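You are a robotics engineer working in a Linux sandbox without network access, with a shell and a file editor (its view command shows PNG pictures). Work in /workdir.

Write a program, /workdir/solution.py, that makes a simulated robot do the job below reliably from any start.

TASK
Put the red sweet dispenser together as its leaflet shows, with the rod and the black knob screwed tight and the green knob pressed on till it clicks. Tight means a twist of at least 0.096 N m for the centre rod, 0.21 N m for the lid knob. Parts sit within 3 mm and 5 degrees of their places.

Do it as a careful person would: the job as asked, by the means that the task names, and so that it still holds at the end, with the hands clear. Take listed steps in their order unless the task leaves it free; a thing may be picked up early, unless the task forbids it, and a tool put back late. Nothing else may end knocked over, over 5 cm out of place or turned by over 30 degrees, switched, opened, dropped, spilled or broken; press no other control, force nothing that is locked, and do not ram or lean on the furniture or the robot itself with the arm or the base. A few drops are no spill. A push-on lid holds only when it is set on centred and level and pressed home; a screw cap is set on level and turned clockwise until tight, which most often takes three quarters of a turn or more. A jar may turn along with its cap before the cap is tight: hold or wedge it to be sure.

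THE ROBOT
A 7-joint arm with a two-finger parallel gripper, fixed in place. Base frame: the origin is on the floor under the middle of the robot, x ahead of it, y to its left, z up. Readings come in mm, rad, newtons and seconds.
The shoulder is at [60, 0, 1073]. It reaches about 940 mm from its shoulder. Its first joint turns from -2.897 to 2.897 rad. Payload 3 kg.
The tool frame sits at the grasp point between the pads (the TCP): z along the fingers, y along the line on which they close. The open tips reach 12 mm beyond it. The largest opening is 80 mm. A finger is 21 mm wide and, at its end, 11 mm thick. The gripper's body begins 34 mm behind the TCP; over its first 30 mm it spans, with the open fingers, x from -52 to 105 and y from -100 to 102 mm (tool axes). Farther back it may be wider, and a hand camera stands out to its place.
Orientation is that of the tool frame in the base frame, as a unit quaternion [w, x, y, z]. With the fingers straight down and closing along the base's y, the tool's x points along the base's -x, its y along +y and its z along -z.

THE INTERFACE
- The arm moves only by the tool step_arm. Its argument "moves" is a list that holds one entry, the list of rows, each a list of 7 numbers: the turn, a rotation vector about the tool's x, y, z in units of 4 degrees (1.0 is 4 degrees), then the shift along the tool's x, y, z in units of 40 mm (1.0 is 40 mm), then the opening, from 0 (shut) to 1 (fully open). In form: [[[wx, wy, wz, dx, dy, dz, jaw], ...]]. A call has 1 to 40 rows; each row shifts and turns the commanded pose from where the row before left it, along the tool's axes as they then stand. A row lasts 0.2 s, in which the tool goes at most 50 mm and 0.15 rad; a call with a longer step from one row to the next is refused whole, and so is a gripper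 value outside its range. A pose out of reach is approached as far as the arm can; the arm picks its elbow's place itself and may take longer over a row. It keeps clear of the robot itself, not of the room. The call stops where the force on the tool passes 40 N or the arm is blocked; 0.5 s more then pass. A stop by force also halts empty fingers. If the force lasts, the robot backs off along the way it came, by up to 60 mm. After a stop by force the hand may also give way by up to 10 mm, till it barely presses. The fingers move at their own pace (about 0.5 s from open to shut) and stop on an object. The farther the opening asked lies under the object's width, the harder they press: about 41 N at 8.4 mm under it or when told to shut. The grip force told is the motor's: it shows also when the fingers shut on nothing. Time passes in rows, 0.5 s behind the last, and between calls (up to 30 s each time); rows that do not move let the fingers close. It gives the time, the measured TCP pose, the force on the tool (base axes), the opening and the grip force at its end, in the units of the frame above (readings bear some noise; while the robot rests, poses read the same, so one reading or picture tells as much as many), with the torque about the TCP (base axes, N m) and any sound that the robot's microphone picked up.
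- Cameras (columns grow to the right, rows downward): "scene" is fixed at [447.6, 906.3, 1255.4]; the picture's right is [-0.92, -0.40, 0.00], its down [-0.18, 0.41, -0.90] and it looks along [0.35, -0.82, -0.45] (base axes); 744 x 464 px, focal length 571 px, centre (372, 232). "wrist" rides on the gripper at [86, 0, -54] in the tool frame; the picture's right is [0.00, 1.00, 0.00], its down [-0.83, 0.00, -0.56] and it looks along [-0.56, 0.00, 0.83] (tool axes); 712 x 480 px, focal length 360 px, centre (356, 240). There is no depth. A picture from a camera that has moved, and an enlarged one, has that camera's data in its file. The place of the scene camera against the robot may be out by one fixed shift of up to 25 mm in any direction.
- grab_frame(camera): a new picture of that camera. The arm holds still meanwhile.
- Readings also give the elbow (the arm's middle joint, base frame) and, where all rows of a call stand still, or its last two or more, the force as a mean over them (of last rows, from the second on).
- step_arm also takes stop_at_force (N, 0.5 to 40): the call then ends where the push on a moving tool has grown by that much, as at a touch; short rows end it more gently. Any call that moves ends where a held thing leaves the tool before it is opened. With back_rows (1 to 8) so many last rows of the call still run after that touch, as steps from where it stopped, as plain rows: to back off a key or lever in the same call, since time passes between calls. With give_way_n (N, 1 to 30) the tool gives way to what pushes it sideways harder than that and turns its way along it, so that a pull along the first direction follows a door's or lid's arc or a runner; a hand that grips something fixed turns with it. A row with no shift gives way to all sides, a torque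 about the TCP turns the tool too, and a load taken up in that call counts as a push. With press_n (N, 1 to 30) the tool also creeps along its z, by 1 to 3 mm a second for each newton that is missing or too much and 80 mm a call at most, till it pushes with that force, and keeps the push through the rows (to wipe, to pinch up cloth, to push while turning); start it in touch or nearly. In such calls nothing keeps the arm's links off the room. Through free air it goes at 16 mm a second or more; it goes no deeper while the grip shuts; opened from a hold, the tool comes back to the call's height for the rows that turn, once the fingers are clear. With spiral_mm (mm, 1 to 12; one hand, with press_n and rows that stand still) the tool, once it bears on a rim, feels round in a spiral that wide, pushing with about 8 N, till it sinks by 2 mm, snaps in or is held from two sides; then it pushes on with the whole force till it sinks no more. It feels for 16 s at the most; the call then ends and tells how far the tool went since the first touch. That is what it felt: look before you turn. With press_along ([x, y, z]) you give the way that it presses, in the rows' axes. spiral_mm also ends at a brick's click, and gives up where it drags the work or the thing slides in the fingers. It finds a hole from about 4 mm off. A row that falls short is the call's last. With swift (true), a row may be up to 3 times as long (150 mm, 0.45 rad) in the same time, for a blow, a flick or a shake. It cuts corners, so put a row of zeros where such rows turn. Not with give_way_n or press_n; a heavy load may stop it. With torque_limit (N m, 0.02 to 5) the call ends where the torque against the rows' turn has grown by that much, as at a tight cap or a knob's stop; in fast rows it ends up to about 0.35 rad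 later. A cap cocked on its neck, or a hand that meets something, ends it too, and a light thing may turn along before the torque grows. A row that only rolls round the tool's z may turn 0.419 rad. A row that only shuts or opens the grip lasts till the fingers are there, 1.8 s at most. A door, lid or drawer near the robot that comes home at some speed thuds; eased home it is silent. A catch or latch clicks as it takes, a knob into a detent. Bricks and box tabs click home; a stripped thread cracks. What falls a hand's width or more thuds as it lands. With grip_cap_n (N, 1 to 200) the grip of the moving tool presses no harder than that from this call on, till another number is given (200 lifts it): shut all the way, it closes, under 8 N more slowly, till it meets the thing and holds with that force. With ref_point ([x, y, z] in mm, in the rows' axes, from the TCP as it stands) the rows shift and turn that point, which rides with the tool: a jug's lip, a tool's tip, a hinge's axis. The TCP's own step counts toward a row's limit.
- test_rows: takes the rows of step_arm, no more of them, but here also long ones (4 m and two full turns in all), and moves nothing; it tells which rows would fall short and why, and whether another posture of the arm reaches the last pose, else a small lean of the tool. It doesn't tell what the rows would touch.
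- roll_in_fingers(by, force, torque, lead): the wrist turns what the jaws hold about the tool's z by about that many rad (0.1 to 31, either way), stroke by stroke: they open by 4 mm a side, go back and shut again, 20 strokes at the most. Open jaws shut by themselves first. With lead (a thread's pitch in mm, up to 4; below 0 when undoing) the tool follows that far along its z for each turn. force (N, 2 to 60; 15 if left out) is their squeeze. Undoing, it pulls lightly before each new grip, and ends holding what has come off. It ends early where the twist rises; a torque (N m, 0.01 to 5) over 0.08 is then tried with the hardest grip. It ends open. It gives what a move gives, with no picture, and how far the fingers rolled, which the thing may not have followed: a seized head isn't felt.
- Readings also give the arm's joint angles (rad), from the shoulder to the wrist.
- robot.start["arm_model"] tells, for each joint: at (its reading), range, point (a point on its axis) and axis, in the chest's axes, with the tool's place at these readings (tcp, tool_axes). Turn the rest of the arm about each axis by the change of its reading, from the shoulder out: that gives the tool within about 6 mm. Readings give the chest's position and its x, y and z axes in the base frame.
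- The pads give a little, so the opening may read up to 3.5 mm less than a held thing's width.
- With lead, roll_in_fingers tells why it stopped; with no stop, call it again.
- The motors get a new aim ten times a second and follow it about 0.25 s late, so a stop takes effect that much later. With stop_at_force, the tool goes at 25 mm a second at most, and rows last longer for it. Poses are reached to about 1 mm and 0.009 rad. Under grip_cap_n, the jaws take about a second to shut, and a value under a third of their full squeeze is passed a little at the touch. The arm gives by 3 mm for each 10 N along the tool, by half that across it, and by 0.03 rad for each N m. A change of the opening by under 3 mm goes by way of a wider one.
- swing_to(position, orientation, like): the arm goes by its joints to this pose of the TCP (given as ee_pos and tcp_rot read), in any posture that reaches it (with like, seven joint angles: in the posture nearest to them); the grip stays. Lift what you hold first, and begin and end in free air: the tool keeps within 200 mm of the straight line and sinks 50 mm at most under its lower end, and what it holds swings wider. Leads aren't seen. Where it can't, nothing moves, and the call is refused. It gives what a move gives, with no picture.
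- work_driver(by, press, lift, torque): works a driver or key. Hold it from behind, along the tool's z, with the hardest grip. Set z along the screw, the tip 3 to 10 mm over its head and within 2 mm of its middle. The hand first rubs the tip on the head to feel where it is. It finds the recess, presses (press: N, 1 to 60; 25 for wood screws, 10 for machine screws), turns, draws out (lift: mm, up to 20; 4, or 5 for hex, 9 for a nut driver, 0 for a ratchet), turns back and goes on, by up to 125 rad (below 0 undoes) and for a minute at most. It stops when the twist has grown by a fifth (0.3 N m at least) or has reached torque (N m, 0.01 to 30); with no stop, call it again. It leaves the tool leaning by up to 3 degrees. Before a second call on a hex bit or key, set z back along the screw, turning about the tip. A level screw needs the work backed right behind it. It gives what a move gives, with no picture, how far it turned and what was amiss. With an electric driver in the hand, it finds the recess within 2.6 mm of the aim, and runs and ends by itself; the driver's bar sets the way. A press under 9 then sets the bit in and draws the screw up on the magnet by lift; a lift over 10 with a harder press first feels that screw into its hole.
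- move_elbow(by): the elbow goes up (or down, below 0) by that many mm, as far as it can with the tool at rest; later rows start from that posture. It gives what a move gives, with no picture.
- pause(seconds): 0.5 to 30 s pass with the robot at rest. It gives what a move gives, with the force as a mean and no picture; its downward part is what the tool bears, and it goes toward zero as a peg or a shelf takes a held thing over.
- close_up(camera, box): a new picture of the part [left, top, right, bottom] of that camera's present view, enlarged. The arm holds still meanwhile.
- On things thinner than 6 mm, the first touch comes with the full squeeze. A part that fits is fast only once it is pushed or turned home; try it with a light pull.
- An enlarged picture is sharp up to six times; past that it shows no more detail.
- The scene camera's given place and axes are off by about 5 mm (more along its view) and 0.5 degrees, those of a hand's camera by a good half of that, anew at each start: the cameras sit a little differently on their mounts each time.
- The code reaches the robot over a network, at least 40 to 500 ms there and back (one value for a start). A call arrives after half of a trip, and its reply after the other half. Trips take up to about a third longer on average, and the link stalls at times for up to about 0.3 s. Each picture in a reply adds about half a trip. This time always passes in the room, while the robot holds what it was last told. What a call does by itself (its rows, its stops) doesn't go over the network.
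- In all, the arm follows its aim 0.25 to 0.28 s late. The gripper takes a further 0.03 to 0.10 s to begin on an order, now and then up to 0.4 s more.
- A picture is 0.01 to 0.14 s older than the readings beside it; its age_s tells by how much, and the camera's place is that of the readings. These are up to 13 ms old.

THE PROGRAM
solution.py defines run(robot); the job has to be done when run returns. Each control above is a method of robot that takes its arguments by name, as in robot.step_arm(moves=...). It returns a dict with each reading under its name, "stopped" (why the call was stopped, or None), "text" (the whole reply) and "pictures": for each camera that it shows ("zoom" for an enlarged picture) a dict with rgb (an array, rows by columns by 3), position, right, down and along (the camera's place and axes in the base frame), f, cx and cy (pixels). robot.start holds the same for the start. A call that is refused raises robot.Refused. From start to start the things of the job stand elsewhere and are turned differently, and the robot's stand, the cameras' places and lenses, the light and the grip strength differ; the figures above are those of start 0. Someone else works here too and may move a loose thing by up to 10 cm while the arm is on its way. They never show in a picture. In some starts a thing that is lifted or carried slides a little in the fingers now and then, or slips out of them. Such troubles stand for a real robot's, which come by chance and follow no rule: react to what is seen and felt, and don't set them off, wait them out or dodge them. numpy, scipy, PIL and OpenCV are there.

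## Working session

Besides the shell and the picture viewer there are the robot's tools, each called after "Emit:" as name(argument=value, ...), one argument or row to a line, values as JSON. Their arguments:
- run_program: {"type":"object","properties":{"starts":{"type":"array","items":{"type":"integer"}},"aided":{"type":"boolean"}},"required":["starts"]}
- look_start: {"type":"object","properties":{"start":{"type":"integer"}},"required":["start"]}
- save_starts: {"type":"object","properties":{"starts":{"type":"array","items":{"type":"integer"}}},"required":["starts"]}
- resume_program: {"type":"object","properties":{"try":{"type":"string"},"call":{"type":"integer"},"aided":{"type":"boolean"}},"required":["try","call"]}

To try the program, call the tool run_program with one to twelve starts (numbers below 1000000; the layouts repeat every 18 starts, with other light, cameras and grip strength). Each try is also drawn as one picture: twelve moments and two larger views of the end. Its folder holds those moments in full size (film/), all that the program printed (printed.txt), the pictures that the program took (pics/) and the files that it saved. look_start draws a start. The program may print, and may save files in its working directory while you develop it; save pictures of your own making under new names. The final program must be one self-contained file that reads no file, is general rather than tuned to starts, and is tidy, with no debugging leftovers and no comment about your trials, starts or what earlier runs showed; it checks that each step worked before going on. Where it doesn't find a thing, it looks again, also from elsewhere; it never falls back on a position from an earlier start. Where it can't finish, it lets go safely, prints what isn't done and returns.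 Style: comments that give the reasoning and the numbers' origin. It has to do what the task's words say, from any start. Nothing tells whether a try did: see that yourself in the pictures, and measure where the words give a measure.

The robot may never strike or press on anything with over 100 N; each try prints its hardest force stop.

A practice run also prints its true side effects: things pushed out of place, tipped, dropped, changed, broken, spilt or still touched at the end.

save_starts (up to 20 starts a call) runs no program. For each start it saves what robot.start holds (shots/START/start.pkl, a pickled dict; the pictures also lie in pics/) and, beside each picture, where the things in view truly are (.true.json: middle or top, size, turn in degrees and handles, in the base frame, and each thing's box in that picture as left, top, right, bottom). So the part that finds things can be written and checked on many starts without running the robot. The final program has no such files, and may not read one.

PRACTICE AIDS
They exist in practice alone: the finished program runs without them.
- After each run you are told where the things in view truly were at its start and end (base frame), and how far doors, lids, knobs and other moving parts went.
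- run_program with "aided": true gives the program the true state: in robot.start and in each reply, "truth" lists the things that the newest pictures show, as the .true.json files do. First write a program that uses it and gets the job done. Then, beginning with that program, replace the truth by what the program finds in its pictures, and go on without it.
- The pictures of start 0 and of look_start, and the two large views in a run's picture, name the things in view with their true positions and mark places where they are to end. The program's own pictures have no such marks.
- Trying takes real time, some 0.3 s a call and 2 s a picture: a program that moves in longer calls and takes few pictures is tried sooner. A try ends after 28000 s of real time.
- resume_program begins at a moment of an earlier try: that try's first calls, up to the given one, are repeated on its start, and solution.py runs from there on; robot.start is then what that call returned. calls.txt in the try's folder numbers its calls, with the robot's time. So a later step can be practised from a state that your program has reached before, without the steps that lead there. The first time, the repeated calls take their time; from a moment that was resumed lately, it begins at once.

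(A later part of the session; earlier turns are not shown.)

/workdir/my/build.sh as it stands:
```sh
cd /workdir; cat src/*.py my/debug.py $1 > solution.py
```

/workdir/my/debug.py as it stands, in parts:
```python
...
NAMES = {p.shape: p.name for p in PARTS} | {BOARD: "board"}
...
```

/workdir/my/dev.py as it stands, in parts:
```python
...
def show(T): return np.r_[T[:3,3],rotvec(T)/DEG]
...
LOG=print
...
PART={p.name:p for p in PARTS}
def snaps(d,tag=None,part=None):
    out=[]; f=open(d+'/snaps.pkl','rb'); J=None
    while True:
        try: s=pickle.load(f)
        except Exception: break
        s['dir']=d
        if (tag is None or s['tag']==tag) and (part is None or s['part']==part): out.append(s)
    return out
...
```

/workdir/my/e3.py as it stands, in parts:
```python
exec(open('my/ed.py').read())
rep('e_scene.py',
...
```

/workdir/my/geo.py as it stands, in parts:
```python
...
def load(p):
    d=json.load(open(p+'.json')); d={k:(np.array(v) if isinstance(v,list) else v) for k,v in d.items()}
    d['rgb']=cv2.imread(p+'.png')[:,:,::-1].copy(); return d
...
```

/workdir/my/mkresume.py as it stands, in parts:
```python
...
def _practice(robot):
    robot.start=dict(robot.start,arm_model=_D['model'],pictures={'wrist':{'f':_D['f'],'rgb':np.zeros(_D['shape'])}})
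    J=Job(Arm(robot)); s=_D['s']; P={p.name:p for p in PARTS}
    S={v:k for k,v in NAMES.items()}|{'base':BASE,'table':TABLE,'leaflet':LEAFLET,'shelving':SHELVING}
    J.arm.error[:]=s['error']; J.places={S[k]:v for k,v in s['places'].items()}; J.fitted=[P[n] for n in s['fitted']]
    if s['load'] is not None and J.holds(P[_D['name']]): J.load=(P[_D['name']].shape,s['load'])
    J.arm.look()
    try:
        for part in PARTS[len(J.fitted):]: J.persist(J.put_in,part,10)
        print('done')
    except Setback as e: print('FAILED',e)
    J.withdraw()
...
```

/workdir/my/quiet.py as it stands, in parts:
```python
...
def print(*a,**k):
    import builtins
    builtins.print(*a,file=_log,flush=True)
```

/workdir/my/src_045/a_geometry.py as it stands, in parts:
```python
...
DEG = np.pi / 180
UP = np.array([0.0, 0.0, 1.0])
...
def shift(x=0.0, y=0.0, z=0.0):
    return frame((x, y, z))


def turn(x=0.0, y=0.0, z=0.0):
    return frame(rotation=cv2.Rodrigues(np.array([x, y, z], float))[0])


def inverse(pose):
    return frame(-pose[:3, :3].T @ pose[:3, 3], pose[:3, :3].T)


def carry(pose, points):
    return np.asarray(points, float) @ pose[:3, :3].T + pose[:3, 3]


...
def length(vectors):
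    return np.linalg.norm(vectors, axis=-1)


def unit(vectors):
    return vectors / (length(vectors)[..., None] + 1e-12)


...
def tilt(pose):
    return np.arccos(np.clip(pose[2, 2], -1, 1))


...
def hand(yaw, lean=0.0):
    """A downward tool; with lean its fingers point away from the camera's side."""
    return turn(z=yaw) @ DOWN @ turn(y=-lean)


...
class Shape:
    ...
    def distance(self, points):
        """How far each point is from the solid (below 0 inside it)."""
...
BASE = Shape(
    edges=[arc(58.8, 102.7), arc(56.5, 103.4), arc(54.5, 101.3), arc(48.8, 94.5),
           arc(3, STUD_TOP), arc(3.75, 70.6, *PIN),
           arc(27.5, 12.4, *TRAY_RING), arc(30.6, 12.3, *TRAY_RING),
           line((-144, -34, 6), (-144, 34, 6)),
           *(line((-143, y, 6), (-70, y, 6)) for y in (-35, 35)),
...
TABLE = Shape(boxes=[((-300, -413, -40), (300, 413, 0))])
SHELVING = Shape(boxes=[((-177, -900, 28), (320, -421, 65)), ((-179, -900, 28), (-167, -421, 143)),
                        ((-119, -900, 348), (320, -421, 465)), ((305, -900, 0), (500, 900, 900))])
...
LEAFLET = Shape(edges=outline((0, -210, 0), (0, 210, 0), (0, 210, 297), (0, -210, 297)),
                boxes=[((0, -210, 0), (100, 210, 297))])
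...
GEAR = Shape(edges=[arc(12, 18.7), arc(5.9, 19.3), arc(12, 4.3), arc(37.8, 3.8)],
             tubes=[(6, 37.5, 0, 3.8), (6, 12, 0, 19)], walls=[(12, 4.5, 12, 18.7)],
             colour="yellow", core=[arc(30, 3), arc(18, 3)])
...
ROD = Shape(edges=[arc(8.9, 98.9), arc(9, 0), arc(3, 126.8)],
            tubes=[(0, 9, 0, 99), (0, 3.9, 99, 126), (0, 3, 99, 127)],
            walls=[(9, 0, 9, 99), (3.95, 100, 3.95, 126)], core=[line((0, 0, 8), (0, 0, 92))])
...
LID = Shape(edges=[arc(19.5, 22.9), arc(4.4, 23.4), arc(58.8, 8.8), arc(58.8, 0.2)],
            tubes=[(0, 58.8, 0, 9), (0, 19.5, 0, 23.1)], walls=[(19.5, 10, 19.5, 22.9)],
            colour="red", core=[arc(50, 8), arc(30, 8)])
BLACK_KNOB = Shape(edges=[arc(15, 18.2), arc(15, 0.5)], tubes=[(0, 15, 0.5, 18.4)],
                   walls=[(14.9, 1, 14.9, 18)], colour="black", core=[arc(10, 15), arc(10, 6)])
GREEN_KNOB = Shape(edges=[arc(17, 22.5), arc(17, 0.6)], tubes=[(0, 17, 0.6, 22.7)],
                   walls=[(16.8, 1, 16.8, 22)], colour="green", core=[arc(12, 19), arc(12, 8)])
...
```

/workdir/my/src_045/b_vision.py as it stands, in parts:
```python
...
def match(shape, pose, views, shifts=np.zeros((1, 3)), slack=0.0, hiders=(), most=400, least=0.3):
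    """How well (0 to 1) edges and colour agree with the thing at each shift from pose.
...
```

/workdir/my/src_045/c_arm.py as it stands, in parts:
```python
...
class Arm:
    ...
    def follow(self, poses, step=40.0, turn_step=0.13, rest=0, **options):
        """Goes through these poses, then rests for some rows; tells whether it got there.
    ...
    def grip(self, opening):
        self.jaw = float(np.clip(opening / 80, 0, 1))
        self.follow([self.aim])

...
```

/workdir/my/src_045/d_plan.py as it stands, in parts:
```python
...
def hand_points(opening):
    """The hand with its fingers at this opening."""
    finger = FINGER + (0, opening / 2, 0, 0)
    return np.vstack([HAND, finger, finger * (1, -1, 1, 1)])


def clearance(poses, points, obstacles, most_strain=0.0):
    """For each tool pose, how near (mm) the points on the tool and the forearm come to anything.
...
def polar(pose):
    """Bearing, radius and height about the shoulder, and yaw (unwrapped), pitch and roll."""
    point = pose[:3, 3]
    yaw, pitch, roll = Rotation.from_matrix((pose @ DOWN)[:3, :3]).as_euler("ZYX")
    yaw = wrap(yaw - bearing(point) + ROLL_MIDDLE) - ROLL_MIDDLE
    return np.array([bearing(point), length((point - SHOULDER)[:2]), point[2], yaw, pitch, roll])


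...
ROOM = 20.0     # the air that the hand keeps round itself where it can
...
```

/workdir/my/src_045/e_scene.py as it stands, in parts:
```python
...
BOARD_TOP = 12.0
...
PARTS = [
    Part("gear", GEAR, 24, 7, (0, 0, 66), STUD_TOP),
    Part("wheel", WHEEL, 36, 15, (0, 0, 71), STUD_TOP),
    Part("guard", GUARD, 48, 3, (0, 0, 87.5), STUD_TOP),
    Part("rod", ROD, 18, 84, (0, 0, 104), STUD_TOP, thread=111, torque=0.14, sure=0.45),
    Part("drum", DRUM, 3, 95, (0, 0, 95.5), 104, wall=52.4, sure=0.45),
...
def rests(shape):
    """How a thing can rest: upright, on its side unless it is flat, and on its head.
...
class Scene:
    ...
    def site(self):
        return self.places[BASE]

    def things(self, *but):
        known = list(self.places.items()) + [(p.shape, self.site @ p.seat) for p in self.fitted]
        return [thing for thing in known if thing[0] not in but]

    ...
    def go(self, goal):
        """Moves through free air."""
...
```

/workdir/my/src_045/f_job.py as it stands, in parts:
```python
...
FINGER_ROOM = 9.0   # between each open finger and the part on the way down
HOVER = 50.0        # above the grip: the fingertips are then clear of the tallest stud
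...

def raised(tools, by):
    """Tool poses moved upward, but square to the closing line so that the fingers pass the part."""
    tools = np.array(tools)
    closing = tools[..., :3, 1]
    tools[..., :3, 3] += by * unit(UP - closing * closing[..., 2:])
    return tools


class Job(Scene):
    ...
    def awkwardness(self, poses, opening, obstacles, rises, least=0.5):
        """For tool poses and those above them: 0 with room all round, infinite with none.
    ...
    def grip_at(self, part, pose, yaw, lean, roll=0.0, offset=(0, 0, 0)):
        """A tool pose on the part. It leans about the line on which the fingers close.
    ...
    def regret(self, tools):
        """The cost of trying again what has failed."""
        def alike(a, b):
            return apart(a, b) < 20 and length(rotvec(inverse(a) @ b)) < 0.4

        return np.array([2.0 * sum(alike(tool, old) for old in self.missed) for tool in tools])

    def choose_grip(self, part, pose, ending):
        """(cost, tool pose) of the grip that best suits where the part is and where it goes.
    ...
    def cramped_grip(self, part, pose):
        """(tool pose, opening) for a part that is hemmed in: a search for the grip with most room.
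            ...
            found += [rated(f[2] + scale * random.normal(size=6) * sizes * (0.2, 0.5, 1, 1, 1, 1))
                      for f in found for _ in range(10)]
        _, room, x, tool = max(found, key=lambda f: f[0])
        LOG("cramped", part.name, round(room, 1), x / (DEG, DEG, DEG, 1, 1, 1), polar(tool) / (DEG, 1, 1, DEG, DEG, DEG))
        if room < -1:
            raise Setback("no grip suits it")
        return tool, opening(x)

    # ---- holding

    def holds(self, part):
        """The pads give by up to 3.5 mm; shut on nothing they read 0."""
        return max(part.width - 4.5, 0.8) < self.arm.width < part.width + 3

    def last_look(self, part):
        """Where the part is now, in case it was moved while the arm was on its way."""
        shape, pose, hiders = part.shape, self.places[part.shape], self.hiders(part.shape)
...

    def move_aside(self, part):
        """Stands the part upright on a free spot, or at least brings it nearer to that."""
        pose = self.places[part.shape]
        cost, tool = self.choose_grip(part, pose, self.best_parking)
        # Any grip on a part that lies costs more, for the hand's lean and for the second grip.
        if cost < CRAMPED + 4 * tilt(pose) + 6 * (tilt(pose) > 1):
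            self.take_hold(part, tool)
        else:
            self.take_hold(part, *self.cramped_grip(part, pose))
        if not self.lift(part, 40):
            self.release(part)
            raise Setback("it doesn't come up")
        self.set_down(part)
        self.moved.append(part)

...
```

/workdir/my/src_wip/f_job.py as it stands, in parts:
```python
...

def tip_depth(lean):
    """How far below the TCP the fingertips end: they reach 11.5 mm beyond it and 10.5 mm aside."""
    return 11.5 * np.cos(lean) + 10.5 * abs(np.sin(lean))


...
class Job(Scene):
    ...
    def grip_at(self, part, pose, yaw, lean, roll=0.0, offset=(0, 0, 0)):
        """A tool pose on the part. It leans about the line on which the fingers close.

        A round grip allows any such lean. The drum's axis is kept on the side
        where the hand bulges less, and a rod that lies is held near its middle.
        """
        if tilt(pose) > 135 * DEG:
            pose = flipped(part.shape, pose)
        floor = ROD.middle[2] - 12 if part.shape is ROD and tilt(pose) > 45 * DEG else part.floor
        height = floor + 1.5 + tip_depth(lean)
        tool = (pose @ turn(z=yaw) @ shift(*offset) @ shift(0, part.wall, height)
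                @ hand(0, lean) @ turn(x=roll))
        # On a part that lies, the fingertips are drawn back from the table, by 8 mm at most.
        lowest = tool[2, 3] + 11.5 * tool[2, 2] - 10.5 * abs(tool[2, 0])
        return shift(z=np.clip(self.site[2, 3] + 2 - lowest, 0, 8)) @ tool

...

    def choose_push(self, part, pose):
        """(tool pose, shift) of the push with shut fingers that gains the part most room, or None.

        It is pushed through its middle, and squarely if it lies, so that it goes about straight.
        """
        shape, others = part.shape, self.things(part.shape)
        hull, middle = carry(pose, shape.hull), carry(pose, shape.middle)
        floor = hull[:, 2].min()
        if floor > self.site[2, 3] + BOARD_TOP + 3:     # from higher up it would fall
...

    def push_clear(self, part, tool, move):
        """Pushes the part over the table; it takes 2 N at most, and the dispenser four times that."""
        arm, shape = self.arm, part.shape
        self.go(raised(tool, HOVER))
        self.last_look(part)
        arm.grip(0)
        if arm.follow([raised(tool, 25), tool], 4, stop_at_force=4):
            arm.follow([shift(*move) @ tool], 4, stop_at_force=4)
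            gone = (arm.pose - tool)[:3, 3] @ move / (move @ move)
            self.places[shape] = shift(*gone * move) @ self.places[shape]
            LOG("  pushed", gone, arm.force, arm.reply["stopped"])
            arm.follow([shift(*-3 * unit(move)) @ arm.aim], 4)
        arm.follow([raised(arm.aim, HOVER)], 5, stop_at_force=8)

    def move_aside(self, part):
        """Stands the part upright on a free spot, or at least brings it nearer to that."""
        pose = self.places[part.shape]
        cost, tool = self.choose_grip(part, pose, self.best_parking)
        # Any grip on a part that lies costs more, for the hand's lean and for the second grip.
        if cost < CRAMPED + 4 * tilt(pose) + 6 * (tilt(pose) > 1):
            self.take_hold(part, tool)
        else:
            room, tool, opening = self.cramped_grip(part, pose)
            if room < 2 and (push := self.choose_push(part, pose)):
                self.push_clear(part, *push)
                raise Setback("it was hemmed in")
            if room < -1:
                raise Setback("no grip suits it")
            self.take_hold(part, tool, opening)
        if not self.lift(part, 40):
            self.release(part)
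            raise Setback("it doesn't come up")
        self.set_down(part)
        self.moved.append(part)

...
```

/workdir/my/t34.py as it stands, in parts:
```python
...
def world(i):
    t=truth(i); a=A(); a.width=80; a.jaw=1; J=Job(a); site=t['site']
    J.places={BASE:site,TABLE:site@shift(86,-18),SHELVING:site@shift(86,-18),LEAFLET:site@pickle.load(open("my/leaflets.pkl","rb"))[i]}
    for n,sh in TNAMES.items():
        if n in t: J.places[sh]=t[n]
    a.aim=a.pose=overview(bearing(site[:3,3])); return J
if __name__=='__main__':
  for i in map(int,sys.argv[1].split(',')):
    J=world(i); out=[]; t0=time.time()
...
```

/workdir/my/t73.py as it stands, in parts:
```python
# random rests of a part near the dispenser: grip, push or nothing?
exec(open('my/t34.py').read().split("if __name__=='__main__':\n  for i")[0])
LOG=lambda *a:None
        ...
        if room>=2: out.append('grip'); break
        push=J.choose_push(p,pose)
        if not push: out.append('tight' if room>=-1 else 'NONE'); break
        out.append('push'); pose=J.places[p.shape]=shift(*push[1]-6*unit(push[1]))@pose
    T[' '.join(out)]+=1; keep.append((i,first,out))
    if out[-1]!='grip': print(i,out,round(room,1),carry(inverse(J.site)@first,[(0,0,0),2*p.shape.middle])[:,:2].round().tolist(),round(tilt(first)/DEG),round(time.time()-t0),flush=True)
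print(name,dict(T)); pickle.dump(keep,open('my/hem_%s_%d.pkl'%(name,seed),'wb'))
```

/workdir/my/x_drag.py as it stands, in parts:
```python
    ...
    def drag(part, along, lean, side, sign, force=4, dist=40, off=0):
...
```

```bash
cd /workdir; export OMP_NUM_THREADS=1 OPENBLAS_NUM_THREADS=1; cp my/src_wip/* src/; cat > my/e4.py <<'E'
exec(open('my/ed.py').read())
s=open('src/f_job.py').read()
a=s.index('    def choose_push(');b=s.index('    # ---- holding')
s=s[:a]+'''    def choose_drag(self, part, pose):
        """(tool pose, shift) of the drag that gains a hemmed-in part most room, or None.

        The shut fingertips bear on its top. What lies is drawn lengthwise, or it would roll.
        """
        shape, others = part.shape, self.things(part.shape)
        hull, middle = carry(pose, shape.hull), carry(pose, shape.middle)
        if hull[:, 2].min() > self.site[2, 3] + BOARD_TOP + 3:      # from there it would fall
            return None
        if 45 * DEG < tilt(pose) < 135 * DEG:
            _, radius, bottom, top = shape.tubes[0]
            spots = carry(pose, np.linspace(bottom + 7, top - 7, 5)[:, None] * UP) + radius * UP
            ways = unit(pose[:3, 2] * [(1, 1, 0), (-1, -1, 0)])
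        elif shape in (GEAR, LID, BLACK_KNOB, GREEN_KNOB):      # the others are open at the top
            spots, ways = [middle + shape.middle], [spin[:3, 0] for spin in spins(20)]
        else:
            return None
        leans = np.tile(np.arange(-60, 61, 10) * DEG, 24 * len(spots))
        tools = np.array([shift(*spot) @ spin @ hand(0, lean) @ inverse(fingertip(lean))
                          for spot in spots for spin in spins(15) for lean in leans[:13]])
        start = (abs(leans) + self.regret(tools)
                 + self.awkwardness(tools, 0, others, (0, 20, HOVER)))
        best, best_gain = None, 0.0
        for way in ways:
            steps, cost = np.arange(0, 121, 10)[:, None] * way, start.copy()
            gaps = self.gap(hull + steps[:, None] + UP, TABLE, shape).min(1)
            # What counts is the room at the height of the hand's body, up to half its length.
            rooms = self.gap(middle + steps + 60 * UP, TABLE, shape).clip(max=110)
            insets = self.inset(middle + steps)
            for step, gap, room, inset in zip(steps, gaps, rooms, insets):
                live = np.flatnonzero(np.isfinite(cost))
                if not len(live) or gap < min(gaps[0], 3) - 1.5 or inset < min(insets[0], 70):
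                    break
                cost[live] = np.maximum(cost[live], self.awkwardness(
                    shift(*step) @ tools[live], 0, others, (0, HOVER)))
                gain = room - rooms[0] - 5 * cost.min()
                if gain > best_gain:
                    best, best_gain = (tools[cost.argmin()], step), gain
        LOG("drag", part.name, round(best_gain, 1), best and (polar(best[0]) / (DEG, 1, 1, DEG, DEG, DEG), best[1] @ self.site[:3, :3]))
        return best

'''+s[b:]
a=s.index('    def push_clear(');b=s.index('    def move_aside(')
s=s[:a]+'''    def drag(self, part, tool, move):
        """Draws the part over the table, which holds it less firmly than the fingertips do."""
        arm, shape = self.arm, part.shape
        touch = inverse(self.places[shape]) @ tool
        self.missed.append(tool)
        self.go(raised(tool, HOVER))
        pose = self.last_look(part)
        arm.grip(0)
        if (arm.follow([raised(pose @ touch, 6)], 4, stop_at_force=4)
                and not arm.follow([raised(pose @ touch, -5)], 1, stop_at_force=2)):
            LOG("  touched", show(arm.pose @ inverse(pose @ touch))[:3], arm.force)
            arm.follow([shift(*move) @ arm.aim], 3, press_n=5,
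                       press_along=(-arm.aim[2, :3]).tolist())
            LOG("  dragged", (arm.pose - pose @ touch)[:3, 3], arm.force, arm.reply["stopped"])
            self.places[shape] = shift(*move) @ pose
        arm.follow([raised(arm.aim, HOVER)], 5, stop_at_force=8)

'''+s[b:]
s=s.replace('''(push := self.choose_push(part, pose)):
                self.push_clear(part, *push)''','''(drag := self.choose_drag(part, pose)):
                self.drag(part, *drag)''')
a=s.index('def tip_depth');b=s.index('def raised')
s=s[:a]+'''def fingertip(lean):
    """Where the fingertips are lowest: they reach 11.5 mm beyond the TCP and 10.5 mm aside."""
    return shift(10.5 * np.sign(lean), 0, 11.5)


'''+s[b:]
s=s.replace("height = floor + 1.5 + tip_depth(lean)","height = floor + 1.5 - (hand(0, lean) @ fingertip(lean))[2, 3]")
open('src/f_job.py','w').write(s)
E
python3 my/e4.py; python3 - <<'E'
exec(open('my/dev.py').read())
for l in (0,.5,-.5): print(-(hand(0,l)@fingertip(l))[2,3], 11.5*np.cos(l)+10.5*abs(np.sin(l)))
E
```

```text
11.5 11.5
15.126167617083418 15.12616761708342
15.126167617083418 15.12616761708342
```

```bash
cd /workdir; export OMP_NUM_THREADS=1 OPENBLAS_NUM_THREADS=1; sed -i 's/J.choose_push(p,pose)/J.choose_drag(p,pose)/; s/push\[1\]-6\*unit(push\[1\])/push[1]-4*unit(push[1])/; s/out.append(.push.)/out.append("drag")/' my/t73.py; (timeout 550 python3 -u my/t73.py rod 1 30 > my/o1.txt 2>&1 &) ; timeout 550 python3 -u my/t73.py "green knob" 2 30 > my/o2.txt 2>&1; sleep 5; cat my/o1.txt my/o2.txt
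```

```text
8 ['NONE'] -14.9 [[-134.0, -46.0], [-22.0, -106.0]] 90 18
2 ['drag', 'NONE'] -2.1 [[142.0, -109.0], [19.0, -141.0]] 90 46
10 ['drag', 'NONE'] -8.1 [[60.0, 57.0], [150.0, -32.0]] 90 36
9 ['drag', 'NONE'] -13.2 [[147.0, -119.0], [104.0, 0.0]] 90 41
2 ['drag', 'drag', 'NONE'] -10.4 [[53.0, 101.0], [125.0, -3.0]] 90 54
17 ['drag', 'drag', 'tight'] 1.6 [[53.0, -70.0], [132.0, -170.0]] 90 58
4 ['drag', 'NONE'] -14.5 [[150.0, 85.0], [90.0, -27.0]] 90 33
8 ['drag', 'NONE'] -5.0 [[52.0, -77.0], [32.0, -87.0]] 90 40
5 ['NONE'] -5.4 [[86.0, -88.0], [105.0, -76.0]] 90 19
```

```bash
cd /workdir; export OMP_NUM_THREADS=1 OPENBLAS_NUM_THREADS=1; python3 - <<'E'
import glob,re
for f in sorted(glob.glob('runs/*/log.txt')):
    L=open(f).read().split('\n')
    for i,l in enumerate(L):
        if l.startswith('SETBACK') and ('slipped' in l or 'left the tool' in l):
            name=re.match(r'SETBACK (black knob|green knob|\w+)',l).group(1)
            at=re.findall(r'\[[^\]]*\]',l)[-1]
            nxt=[m for m in L[i+1:i+60] if m.startswith('inspect '+name) and float(m.split('[')[0].split()[-1])>0.5]
            if name in('rod','black knob','green knob','cup','lid'): print(f[5:-8],name,at,'->',re.sub(r'.*?(\[[^\]]*\] \d+).*',r'\1',nxt[0]) if nxt else None, 'CRAMPED'*any(m.startswith('cramped '+name) for m in L[i:]))
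E
```

```text
Traceback (most recent call last):
  File "<stdin>", line 7, in <module>
IndexError: list index out of range
```

```bash
cd /workdir; export OMP_NUM_THREADS=1 OPENBLAS_NUM_THREADS=1; python3 - <<'E'
import glob,re
for f in sorted(glob.glob('runs/*/log.txt')):
    L=open(f).read().split('\n')
    for i,l in enumerate(L):
        if l.startswith('SETBACK') and ('slipped' in l or 'left the tool' in l):
            name=re.match(r'SETBACK (black knob|green knob|\w+)',l).group(1)
            at=(re.findall(r'\[[^\]]*\]',l) or ['?'])[-1]
            nxt=[m for m in L[i+1:i+60] if m.startswith('inspect '+name) and float(m.split('[')[0].split()[-1])>0.5]
            print(f[5:-8],name,at,'->',re.sub(r'.*?(\[[^\]]*\] \d+).*',r'\1',nxt[0]) if nxt else None, 'CRAMPED'*any(m.startswith('cramped '+name) for m in L[i:]))
E
ls runs/*/log.txt | wc -l
```

```text
013_start9 rod ? -> inspect rod 0.13 0.53 [ 12.39 -242.85 147.6 83.36 143.11 -14.89] 
017_start9 wheel [-119.26  294.87  177.19] -> inspect wheel 0.81 0.96 [-121.19  300.91    0.      0.      0.     -0.19] 
019_start11 rod [-101.45 -143.85  247.34] -> inspect rod 0.04 0.54 [-211.03 -463.14  135.28  -21.45  163.93    1.33] 
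019_start15 wheel [  0.03  -1.26 179.1 ] -> inspect wheel 0.95 0.94 [-44.22 203.98   0.     0.     0.   -44.83] 
019_start8 cup [-114.98   -1.13  221.28] -> inspect cup 0.97 0.81 [-116.28    5.71   -8.02   -0.95   -1.01  -45.13] CRAMPED
019_start9 lid [ 73.21 178.12 179.59] -> inspect lid 0.63 0.96 [ 83.97 171.91   0.     0.     0.    -0.03] 
024_start25 cup [-111.35    1.04   60.63] -> [-133.78  -81.78   26.22] 88 
024_start25 cup [-110.7  -161.15   70.33] -> [-110.07 -148.09    0.  ] 0 
024_start33 cup [-162.32 -196.23   60.69] -> [-162.6  -195.86    0.  ] 0 
025_start40 cup [ -53.37 -412.64   63.7 ] -> [ -61.03 -416.59   33.8 ] 180 
025_start40 rod [  99.24 -275.33  149.47] -> None 
025_start41 black knob [  63.48 -141.13  131.16] -> [ -52.59 -207.02   15.  ] 90 
025_start49 rod [  82.1  -344.25   46.13] -> [ 146.49 -373.89    9.  ] 90 CRAMPED
025_start49 rod [  61.93 -283.71  145.85] -> [ 170.25 -291.84    9.  ] 90 
025_start53 rod [-102.15 -160.48   32.24] -> [ -47.04 -144.19    9.  ] 90 
029_start57 cup [-201.07 -267.89   72.58] -> None 
029_start62 cup [-126.47 -287.51   72.1 ] -> [-116.74 -294.88    0.  ] 0 
030_start63 black knob [ 20.73 319.43  57.81] -> [ 51.08 292.99   0.  ] 0 
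030_start63 rod [ -67.08 -334.48  133.51] -> [-141.97 -367.78    9.  ] 90 
030_start63 rod [-159.95 -306.9   102.4 ] -> None 
031_start74 cup [-169.79  -16.44   70.89] -> [-159.12  -71.27    0.  ] 0 
031_start74 cup [-117.7    -1.79   61.67] -> [-126.46  -20.76   12.  ] 0 
031_start76 lid [ 85.31 140.95  64.  ] -> [ 85.32 141.14   0.  ] 0 
031_start78 rod [ -40.09 -117.98  188.74] -> [ -28.06 -154.28    9.  ] 90 
031_start81 wheel [-118.91  292.9   185.91] -> [-120.65  292.09    0.  ] 0 
031_start82 lid [ 74.75 146.97  63.96] -> [ 74.91 148.83   0.  ] 0 
031_start82 lid [ 74.34 147.73  63.83] -> [ 75.14 145.77   0.  ] 0 
032_start104 wheel [-109.31  302.69  187.63] -> [-107.26  308.48    0.  ] 0 
032_start104 drum [ 77.14 317.15 147.73] -> [143.91 292.53   0.  ] 0 
032_start104 lid [ 80.81 144.87  51.48] -> [ 80.91 144.26   0.  ] 0 
032_start93 wheel [-125.4  -148.09   58.58] -> [-125.92 -147.65    0.  ] 0 
032_start93 lid [-40.98 191.6   54.69] -> [-40.97 192.24   0.  ] 0 
032_start94 drum [ 39.4   35.93 248.38] -> [-0.76  0.02 96.13] 0 
043_start126 rod [   5.85 -137.04  255.73] -> [   9.33 -152.76    9.  ] 90 CRAMPED
043_start127 black knob [ -3.6  160.06  52.29] -> [ -3.82 159.89   0.  ] 0 
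043_start128 lid [ 74.52 162.06  56.38] -> [ 73.17 164.77   0.  ] 0 
043_start128 green knob [-19.73 169.76 209.36] -> [-33.76 159.58   0.  ] 0 
043_start130 cup [-114.64    0.65   61.71] -> [-109.81   -0.31    9.  ] 1 
128
```

```bash
cd /workdir; export OMP_NUM_THREADS=1 OPENBLAS_NUM_THREADS=1; cat > my/t74.py <<'E'
# random rests of a part near the dispenser: grip, drag, push or nothing?
exec(open('my/t34.py').read().split("if __name__=='__main__':\n  for i")[0])
LOG=lambda *a:None
import textwrap
w=open('my/src_wip/f_job.py').read()
exec(w[w.index('def tip_depth'):w.index('def raised')]); exec(textwrap.dedent(w[w.index('    def choose_push('):w.index('    # ---- holding')]))
name,seed,N=sys.argv[1],int(sys.argv[2]),int(sys.argv[3]); p=PART[name]; rng=np.random.default_rng(seed); import collections; T=collections.Counter(); keep=[]
for n in range(N):
    i=int(rng.integers(18)); J=world(i); J.fitted=PARTS[:PARTS.index(p)]
    for q in J.fitted: J.places.pop(q.shape,None)
    while True:
        R=rests(p.shape); xy=rng.uniform((-170,-220),(90,-30) if p.shape is ROD else (90,120))
        pose=J.site@shift(*xy)@turn(z=rng.uniform(0,7))@R[min(1,len(R)-1) if p.shape is ROD else rng.integers(min(2,len(R)))]
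        hull=carry(pose,p.shape.hull)+UP*.5
        if J.gap(hull,TABLE,p.shape).min()>0 and J.inset(hull).min()>0 and BASE.distance(carry(inverse(J.site),hull)).min()<45: break
    J.places[p.shape]=pose; out=[]; t0=time.time(); first=pose
    for k in range(4):
        if J.choose_grip(p,pose,lambda *a:(0,))[1] is not None: out.append('easy'); break
        room,tool,op=J.cramped_grip(p,pose)
        if room>=2: out.append('grip'); break
        push=J.choose_drag(p,pose); kind='drag'
        if not push and room<-1: push=choose_push(J,p,pose); kind='PUSH'
        if not push: out.append('tight' if room>=-1 else 'NONE'); break
        out.append(kind); pose=J.places[p.shape]=shift(*push[1]-4*unit(push[1]))@pose
    T[' '.join(out)]+=1; keep.append((i,first,out))
    print(i,out,carry(inverse(J.site)@first,[(0,0,0),2*p.shape.middle])[:,:2].round().tolist(),carry(inverse(J.site)@pose,p.shape.middle)[:2].round().tolist(),round(tilt(first)/DEG),round(time.time()-t0),flush=True)
    pickle.dump(keep,open('my/hem_%s_%d.pkl'%(name,seed),'wb'))
print(name,dict(T))
E
(timeout 560 python3 -u my/t74.py rod 11 40 > my/o1.txt 2>&1 &) ; timeout 560 python3 -u my/t74.py rod 12 40 > my/o2.txt 2>&1; sleep 3; cat my/o1.txt my/o2.txt | grep -v "\['easy'\]"; cat my/o1.txt my/o2.txt | grep -c "\['easy'\]"
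```

```text
2 ['drag', 'NONE'] [[24.0, -167.0], [-76.0, -89.0]] [-86.0, -81.0] 90 41
16 ['grip'] [[-171.0, -54.0], [-47.0, -81.0]] [-109.0, -68.0] 90 13
0 ['drag', 'easy'] [[30.0, -193.0], [95.0, -84.0]] [24.0, -204.0] 90 24
1 ['grip'] [[-143.0, -135.0], [-17.0, -127.0]] [-80.0, -131.0] 90 14
11 ['grip'] [[21.0, -212.0], [-56.0, -111.0]] [-17.0, -161.0] 90 17
12 ['drag', 'easy'] [[8.0, -181.0], [88.0, -82.0]] [-25.0, -222.0] 90 23
15 ['drag', 'NONE'] [[6.0, -144.0], [74.0, -36.0]] [48.0, -77.0] 90 39
8 ['drag', 'NONE'] [[-42.0, -183.0], [-95.0, -68.0]] [-79.0, -102.0] 90 37
9 ['drag', 'easy'] [[85.0, -99.0], [-10.0, -184.0]] [-41.0, -212.0] 90 26
3 ['tight'] [[-87.0, -86.0], [-196.0, -21.0]] [-142.0, -54.0] 90 20
6 ['drag', 'easy'] [[44.0, -108.0], [-64.0, -175.0]] [-91.0, -192.0] 90 25
1 ['tight'] [[-202.0, -36.0], [-77.0, -61.0]] [-139.0, -49.0] 90 21
11 ['NONE'] [[81.0, -44.0], [82.0, -171.0]] [82.0, -107.0] 90 22
0 ['drag', 'grip'] [[26.0, -166.0], [-94.0, -123.0]] [-115.0, -115.0] 90 43
6 ['grip'] [[-150.0, -131.0], [-169.0, -5.0]] [-159.0, -68.0] 90 16
0 ['grip'] [[43.0, -212.0], [78.0, -90.0]] [61.0, -151.0] 90 19
12 ['grip'] [[115.0, -195.0], [4.0, -133.0]] [60.0, -164.0] 90 17
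8 ['grip'] [[-35.0, -191.0], [-65.0, -68.0]] [-50.0, -130.0] 90 20
16 ['drag', 'NONE'] [[117.0, -26.0], [32.0, -120.0]] [99.0, -47.0] 90 36
4 ['NONE'] [[78.0, -83.0], [-49.0, -83.0]] [14.0, -83.0] 90 18
10 ['grip'] [[21.0, -205.0], [-62.0, -109.0]] [-20.0, -157.0] 90 15
11 ['tight'] [[-201.0, -32.0], [-79.0, -67.0]] [-140.0, -50.0] 90 20
4 ['NONE'] [[-39.0, -139.0], [-166.0, -143.0]] [-103.0, -141.0] 90 18
15 ['drag', 'easy'] [[-5.0, -233.0], [70.0, -130.0]] [-36.0, -275.0] 90 38
8 ['drag', 'drag', 'NONE'] [[99.0, -26.0], [37.0, -137.0]] [118.0, 7.0] 90 59
12 ['grip'] [[127.0, -125.0], [0.0, -125.0]] [64.0, -125.0] 90 17
12 ['drag', 'easy'] [[-2.0, -157.0], [106.0, -91.0]] [-47.0, -185.0] 90 24
17 ['grip'] [[4.0, -233.0], [67.0, -123.0]] [35.0, -178.0] 90 16
1 ['drag', 'easy'] [[-13.0, -171.0], [85.0, -91.0]] [-46.0, -198.0] 90 23
4 ['drag', 'grip'] [[43.0, -168.0], [-82.0, -142.0]] [6.0, -160.0] 90 40
3 ['grip'] [[18.0, -219.0], [40.0, -94.0]] [29.0, -157.0] 90 20
13 ['grip'] [[137.0, -135.0], [11.0, -123.0]] [74.0, -129.0] 90 15
16 ['grip'] [[-156.0, -60.0], [-30.0, -74.0]] [-93.0, -67.0] 90 15
16 ['grip'] [[-105.0, -158.0], [17.0, -125.0]] [-44.0, -142.0] 90 17
7 ['drag', 'drag', 'NONE'] [[35.0, -110.0], [140.0, -39.0]] [114.0, -57.0] 90 54
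12 ['grip'] [[-118.0, -175.0], [-65.0, -60.0]] [-91.0, -118.0] 90 23
3 ['drag', 'easy'] [[-76.0, -193.0], [44.0, -153.0]] [-79.0, -194.0] 90 33
7 ['drag', 'easy'] [[-83.0, -123.0], [44.0, -121.0]] [-135.0, -123.0] 90 21
2 ['drag', 'easy'] [[-59.0, -164.0], [66.0, -140.0]] [-111.0, -173.0] 90 26
1 ['drag', 'tight'] [[-202.0, -34.0], [-85.0, -82.0]] [-138.0, -60.0] 90 36
16 ['drag', 'easy'] [[35.0, -188.0], [-82.0, -137.0]] [-111.0, -124.0] 90 26
25
```

```bash
cd /workdir; export OMP_NUM_THREADS=1 OPENBLAS_NUM_THREADS=1; cat > my/e5.py <<'E'
s=open('src/f_job.py').read()
a=s.index('    def choose_drag(');b=s.index('    # ---- holding')
s=s[:a]+'''    def choose_drag(self, part, pose):
        """(tool pose, shift) of the drag that gains most room for a grip, or None.

        The shut fingertips bear on the part's top. What lies goes lengthwise, or it would roll.
        """
        shape, others = part.shape, self.things(part.shape)
        hull, middle = carry(pose, shape.hull), carry(pose, shape.middle)
        if hull[:, 2].min() > self.site[2, 3] + BOARD_TOP + 3:      # from there it would fall
            return None
        if 45 * DEG < tilt(pose) < 135 * DEG:
            _, radius, bottom, top = shape.tubes[0]
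            spots = carry(pose, np.linspace(bottom + 7, top - 7, 5)[:, None] * UP) + radius * UP
            ways = unit(pose[:3, 2] * [(1, 1, 0), (-1, -1, 0)])
            across = np.arctan2(pose[2, 1], pose[2, 0]) + np.pi
            grips = [(across + yaw, (90 + lean) * DEG * np.cos(yaw))
                     for yaw in (0, np.pi) for lean in range(-45, 46, 15)]
        elif shape in (GEAR, LID, BLACK_KNOB, GREEN_KNOB):      # the others are open at the top
            spots, ways = [middle + shape.middle], [spin[:3, 0] for spin in spins(30)]
            grips = itertools.product(np.arange(0, 360, 30) * DEG, (-30 * DEG, 0, 30 * DEG))
        else:
            return None
        grips = np.array([self.grip_at(part, pose, *grip) for grip in grips])
        points = hand_points(part.width + 2 * FINGER_ROOM)
        around = self.things(part.shape, TABLE)
        leans = np.arange(-60, 61, 10) * DEG
        tools = np.array([shift(*spot) @ spin @ hand(0, lean) @ inverse(fingertip(lean))
                          for spot in spots for spin in spins(15) for lean in leans])
        start = (np.resize(abs(leans), len(tools)) + self.regret(tools)
                 + self.awkwardness(tools, 0, others, (0, 20, HOVER)))
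        best, best_gain = None, 0.0
        for way in ways:
            steps, cost = np.arange(0, 151, 10)[:, None] * way, start.copy()
            gaps = self.gap(hull + steps[:, None] + UP, TABLE, shape).min(1)
            insets = self.inset(middle + steps)
            rooms = []
            for step, gap, inset in zip(steps, gaps, insets):
                live = np.flatnonzero(np.isfinite(cost))
                if not len(live) or gap < min(gaps[0], 3) - 1.5 or inset < min(insets[0], 60):
                    break
                cost[live] = np.maximum(cost[live], self.awkwardness(
                    shift(*step) @ tools[live], 0, others, (0, HOVER)))
                rooms.append(clearance(shift(*step) @ grips, points, around).max().clip(-50, ROOM))
                gain = rooms[-1] - rooms[0] - cost.min() - 0.02 * length(step)
                if gain > best_gain:
                    best, best_gain = (tools[cost.argmin()], step), gain
        LOG("drag", part.name, round(best_gain, 1), best and (polar(best[0]) / (DEG, 1, 1, DEG, DEG, DEG), best[1] @ self.site[:3, :3]))
        return best

'''+s[b:]
open('src/f_job.py','w').write(s)
E
python3 my/e5.py; python3 - <<'E'
exec(open('my/t34.py').read().split("if __name__=='__main__':\n  for i")[0])
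J=world(9); p=PART['rod']
for own in (0,1.1):
  pose=J.site@shift(-50,-250)@turn(z=0.7)@rests(ROD)[1]@turn(z=own)
  across = np.arctan2(pose[2, 1], pose[2, 0]) + np.pi
  for yaw in (0,np.pi):
    for lean in (-45,0,45):
        t=J.grip_at(p,pose,across+yaw,(90+lean)*DEG*np.cos(yaw)); print(yaw,lean,t[2,:3],t[2,3])
E
```

```text
0 -45 [ 0.71 -0.   -0.71] 757.0
0 0 [-0. -0. -1.] 753.5
0 45 [-0.71 -0.   -0.71] 757.0
3.141592653589793 -45 [-0.71  0.   -0.71] 757.0
3.141592653589793 0 [-0.  0. -1.] 753.5
3.141592653589793 45 [ 0.71  0.   -0.71] 757.0
0 -45 [ 0.71  0.   -0.71] 757.0
0 0 [-0.  0. -1.] 753.5
0 45 [-0.71  0.   -0.71] 757.0
3.141592653589793 -45 [-0.71 -0.   -0.71] 757.0
3.141592653589793 0 [-0. -0. -1.] 753.5
3.141592653589793 45 [ 0.71 -0.   -0.71] 757.0
```

```bash
cd /workdir; export OMP_NUM_THREADS=1 OPENBLAS_NUM_THREADS=1; cat > my/t75.py <<'E'
# the saved hard rests again
exec(open('my/t34.py').read().split("if __name__=='__main__':\n  for i")[0])
LOG=lambda *a:None
name,seed=sys.argv[1],int(sys.argv[2]); p=PART[name]
for i,first,old in pickle.load(open('my/hem_%s_%d.pkl'%(name,seed),'rb')):
    if old[0] in('easy','grip') or (len(sys.argv)>3 and old[-1] in('easy','grip')): continue
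    J=world(i); J.fitted=PARTS[:PARTS.index(p)]
    for q in J.fitted: J.places.pop(q.shape,None)
    pose=J.places[p.shape]=first; out=[]; t0=time.time(); td=0
    for k in range(4):
        if k and J.choose_grip(p,pose,lambda *a:(0,))[1] is not None: out.append('easy'); break
        room=-9
        if k:
            room,tool,op=J.cramped_grip(p,pose)
            if room>=2: out.append('grip'); break
        t1=time.time(); push=J.choose_drag(p,pose); td=max(td,time.time()-t1)
        if not push: out.append('tight' if room>=-1 else 'NONE'); break
        out.append('drag'); pose=J.places[p.shape]=shift(*push[1]-4*unit(push[1]))@pose
    hull=carry(first,p.shape.hull)
    near=sorted((round(o.distance(carry(inverse(pl),hull)).min()),{BASE:'base',LEAFLET:'leaflet',SHELVING:'shelf'}.get(o) or NAMES[o]) for o,pl in J.things(p.shape,TABLE))[:3]
    print(i,old[-1],out,carry(inverse(J.site)@first,[(0,0,0),2*p.shape.middle])[:,:2].round().tolist(),carry(inverse(J.site)@pose,p.shape.middle)[:2].round().tolist(),round(td),near if out[-1]!='easy' else '',flush=True)
E
(timeout 560 python3 -u my/t75.py rod 11 > my/o1.txt 2>&1 &) ; timeout 560 python3 -u my/t75.py rod 12 > my/o2.txt 2>&1; sleep 20; cat my/o1.txt my/o2.txt
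```

```text
2 NONE ['drag', 'grip'] [[24.0, -167.0], [-76.0, -89.0]] [18.0, -163.0] 6 [(18, 'base'), (43, 'board'), (63, 'green knob')]
0 easy ['drag', 'easy'] [[30.0, -193.0], [95.0, -84.0]] [24.0, -204.0] 8 
12 easy ['drag', 'easy'] [[8.0, -181.0], [88.0, -82.0]] [-12.0, -206.0] 13 
15 NONE ['NONE'] [[6.0, -144.0], [74.0, -36.0]] [40.0, -90.0] 2 [(6, 'base'), (53, 'board'), (65, 'gear')]
8 NONE ['drag', 'grip'] [[-42.0, -183.0], [-95.0, -68.0]] [-62.0, -140.0] 4 [(18, 'board'), (32, 'base'), (91, 'wheel')]
9 easy ['drag', 'easy'] [[85.0, -99.0], [-10.0, -184.0]] [-34.0, -205.0] 12 
3 tight ['drag', 'tight'] [[-87.0, -86.0], [-196.0, -21.0]] [-147.0, -51.0] 4 [(18, 'base'), (91, 'wheel'), (94, 'gear')]
6 easy ['drag', 'easy'] [[44.0, -108.0], [-64.0, -175.0]] [-40.0, -160.0] 5 
1 tight ['drag', 'tight'] [[-202.0, -36.0], [-77.0, -61.0]] [-145.0, -47.0] 4 [(8, 'base'), (79, 'wheel'), (80, 'gear')]
11 NONE ['NONE'] [[81.0, -44.0], [82.0, -171.0]] [82.0, -107.0] 3 [(11, 'green knob'), (16, 'black knob'), (17, 'board')]
0 grip ['drag', 'easy'] [[26.0, -166.0], [-94.0, -123.0]] [-143.0, -105.0] 7 
16 NONE ['drag', 'drag', 'easy'] [[117.0, -26.0], [32.0, -120.0]] [-34.0, -193.0] 3 
4 NONE ['NONE'] [[78.0, -83.0], [-49.0, -83.0]] [14.0, -83.0] 2 [(2, 'base'), (40, 'board'), (65, 'wheel')]
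11 tight ['NONE'] [[-201.0, -32.0], [-79.0, -67.0]] [-140.0, -50.0] 4 [(8, 'base'), (83, 'wheel'), (84, 'gear')]
4 NONE ['NONE'] [[-39.0, -139.0], [-166.0, -143.0]] [-103.0, -141.0] 2 [(3, 'black knob'), (27, 'base'), (109, 'wheel')]
15 easy ['drag', 'easy'] [[-5.0, -233.0], [70.0, -130.0]] [-30.0, -267.0] 23 
8 NONE ['drag', 'NONE'] [[99.0, -26.0], [37.0, -137.0]] [65.0, -87.0] 2 [(14, 'board'), (24, 'base'), (58, 'leaflet')]
12 easy ['drag', 'grip'] [[-2.0, -157.0], [106.0, -91.0]] [-30.0, -174.0] 8 [(20, 'base'), (46, 'leaflet'), (52, 'board')]
1 easy ['drag', 'easy'] [[-13.0, -171.0], [85.0, -91.0]] [-38.0, -192.0] 12 
4 grip ['drag', 'grip'] [[43.0, -168.0], [-82.0, -142.0]] [6.0, -160.0] 7 [(23, 'black knob'), (31, 'board'), (37, 'base')]
7 NONE ['drag', 'drag', 'NONE'] [[35.0, -110.0], [140.0, -39.0]] [114.0, -57.0] 2 [(11, 'base'), (31, 'leaflet'), (70, 'board')]
3 easy ['drag', 'easy'] [[-76.0, -193.0], [44.0, -153.0]] [-69.0, -190.0] 13 
7 easy ['drag', 'easy'] [[-83.0, -123.0], [44.0, -121.0]] [-125.0, -123.0] 4 
2 easy ['drag', 'easy'] [[-59.0, -164.0], [66.0, -140.0]] [-52.0, -162.0] 12 
1 tight ['drag', 'grip'] [[-202.0, -34.0], [-85.0, -82.0]] [-149.0, -56.0] 5 [(14, 'base'), (93, 'wheel'), (96, 'gear')]
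16 easy ['drag', 'grip'] [[35.0, -188.0], [-82.0, -137.0]] [0.0, -173.0] 9 [(31, 'board'), (43, 'base'), (97, 'green knob')]
```

```bash
cd /workdir; export OMP_NUM_THREADS=1 OPENBLAS_NUM_THREADS=1; awk '$2>380 && $2<410' runs/043_start126/calls.txt | paste - - - -; ls shots/126 2>/dev/null; python3 - <<'E'
exec(open('my/dev.py').read())
for s in snaps('runs/043_start126'):
    if s['part']=='rod': print(s['tag'],s['call'],s['load'] is not None)
E
```

```text
162 381.1 s swing_to	163 384.7 s swing_to	164 385.9 s swing_to	165 388.5 s swing_to
166 390.1 s step_arm	167 390.7 s grab_frame	168 396.2 s swing_to	169 398.1 s swing_to
170 398.6 s close_up	171 403.3 s swing_to	172 403.9 s close_up	
inspect 153 False
last look 155 False
load 159 True
inspect 172 False
inspect 178 False
inspect 184 False
inspect 190 False
inspect 196 False
inspect 202 False
inspect 208 False
inspect 214 False
inspect 220 False
```

Emit:
save_starts(
  starts=[126],
)

```text
shots/126: start.pkl, pics/000_scene.true.json, pics/000_wrist.true.json
```

```bash
cd /workdir; export OMP_NUM_THREADS=1 OPENBLAS_NUM_THREADS=1; python3 my/mkresume.py runs/043_start126 172 rod; sed -i 's/for part in PARTS\[len(J.fitted):\]:/for part in PARTS[len(J.fitted):4]:/' my/x_resume.py; sh my/build.sh my/x_resume.py; python3 -c "import solution"; rm -f log.txt snaps.pkl
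```

```text
inspect 172 rod False
```

Emit:
resume_program(
  try="043_start126",
  call=172,
  aided=true,
)

```text
start 126: the program ran to its end; ended at 604 s after 37 calls; force stops 0; side effects: none; picture: runs/049_start126/film.png
truly, at the start (base frame, mm): drive gear middle [660.0, -276.0, 750.0], turned -153.0 degrees; portion wheel middle [608.0, 404.0, 753.0], turned -157.0 degrees; guard plate middle [628.0, 247.0, 747.0], turned -129.0 degrees; dispenser drum middle [860.0, 402.0, 795.0], turned -66.0 degrees; dispenser lid middle [808.0, 253.0, 752.0], turned -90.0 degrees; catch cup middle [638.0, -147.0, 757.0], turned -160.0 degrees; centre rod middle [846.0, -200.0, 816.0], turned -83.0 degrees; lid knob middle [853.0, 14.0, 750.0], turned -159.0 degrees; turning knob middle [718.0, -184.0, 752.0], turned -17.0 degrees; dispenser base middle [694.0, 81.0, 795.0], turned -90.0 degrees
truly, at the end (base frame, mm): drive gear middle [733.0, 105.0, 816.0], turned -54.0 degrees; portion wheel middle [733.0, 105.0, 824.0], turned 179.0 degrees; guard plate middle [720.0, 105.0, 835.0], turned -91.0 degrees; dispenser drum middle [860.0, 402.0, 795.0], turned -66.0 degrees; dispenser lid middle [808.0, 253.0, 752.0], turned -90.0 degrees; catch cup middle [638.0, -147.0, 757.0], turned -160.0 degrees; centre rod middle [733.0, 105.0, 908.0], turned 129.0 degrees; lid knob middle [640.0, 235.0, 750.0], turned 141.0 degrees; turning knob middle [718.0, -184.0, 752.0], turned -17.0 degrees; dispenser base middle [694.0, 81.0, 795.0], turned -90.0 degrees
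done
```

```bash
cd /workdir; cut -c1-200 runs/049_start126/log.txt | head -50
```

```text
  likeliest rod [(0.75, [6.0, -135.0, 0.0], 0), (0.74, [6.0, -135.0, 0.0], 0), (0.39, [-27.0, -133.0, 0.0], 0)]
inspect rod 0.0 0.77 [   6.74 -135.02    0.  ] 0 true[ 0.4  0.8 -0.3]
grip rod best_seating 0.45 [ -2.59 680.28 837.53  -7.41  -0.     0.  ]
last look 0.82 [ 0.   -0.04  0.  ] true[ 0.4  0.8 -0.3]
gripped 17.2 21.2 [ 0.16 -0.27 -0.1 ] [ 0.38  0.78 -0.29 -0.    0.   -0.02]
  in hand [0.69 0.76 0.81] [-0.  0.  0.  0.  0.  0.] true[0.3 0.3 0.2] 
  in hand [0.68 0.71 0.71 0.73 0.63 0.75] [-0.  0.  0.  0.  0.  0.] true[ 0.4 -0.7  1.9] 
  site 0.90 0.90 [0.13 0.42 0.08]
  centred [ -0.18   2.05 113.63]
  centred [ -0.39  -1.25 113.43]
  centred [ -0.27   1.82 111.23]
  lowered [ -0.18   1.85 111.23] [-0.8  1.   0.1] True
keys ['stopped', 'text', 'time', 'ee_pos', 'tcp_rot', 'force', 'mean force', 'moment', 'grip_width', 'grip_force', 'joint angles', 'elbow', "joints allow a turn about the tool's z of", 'chest position
  press 4 {} [ -0.27   1.82 111.23] [-3.34  0.9   3.17] [-0.08, 0.05, -0.02] None []
  stroke 5.061454830783556 [  0.03   1.14 110.33] [-0.4  0.5  5.1] None [-0.02, 0.08, -0.02]
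  pull [  0.03   1.14 110.33] [ 0.1 -0.7 -0.9] True
  roll [   0.2     1.89  204.32   -0.27   -0.27 -110.27] None ['fingers rolled: 19.199', 'strokes: 7'] 541.3
    [31 roll_in_fingers] the twist at the wrist rose to the torque asked for ['fingers rolled: 8.378', 'strokes: 6']
  roll [  0.1    2.09 202.42  -0.12   0.23 -25.61] the twist at the wrist rose to the torque asked for ['fingers rolled: 8.378', 'strokes: 6'] 592.4
  site 0.93 0.92 [-0.08  0.4   0.01]
seated rod 0.82 [0.01 0.29 0.1  0.1  0.08 0.  ] true[ 0.2  0.6 -0.4] 597.0
```

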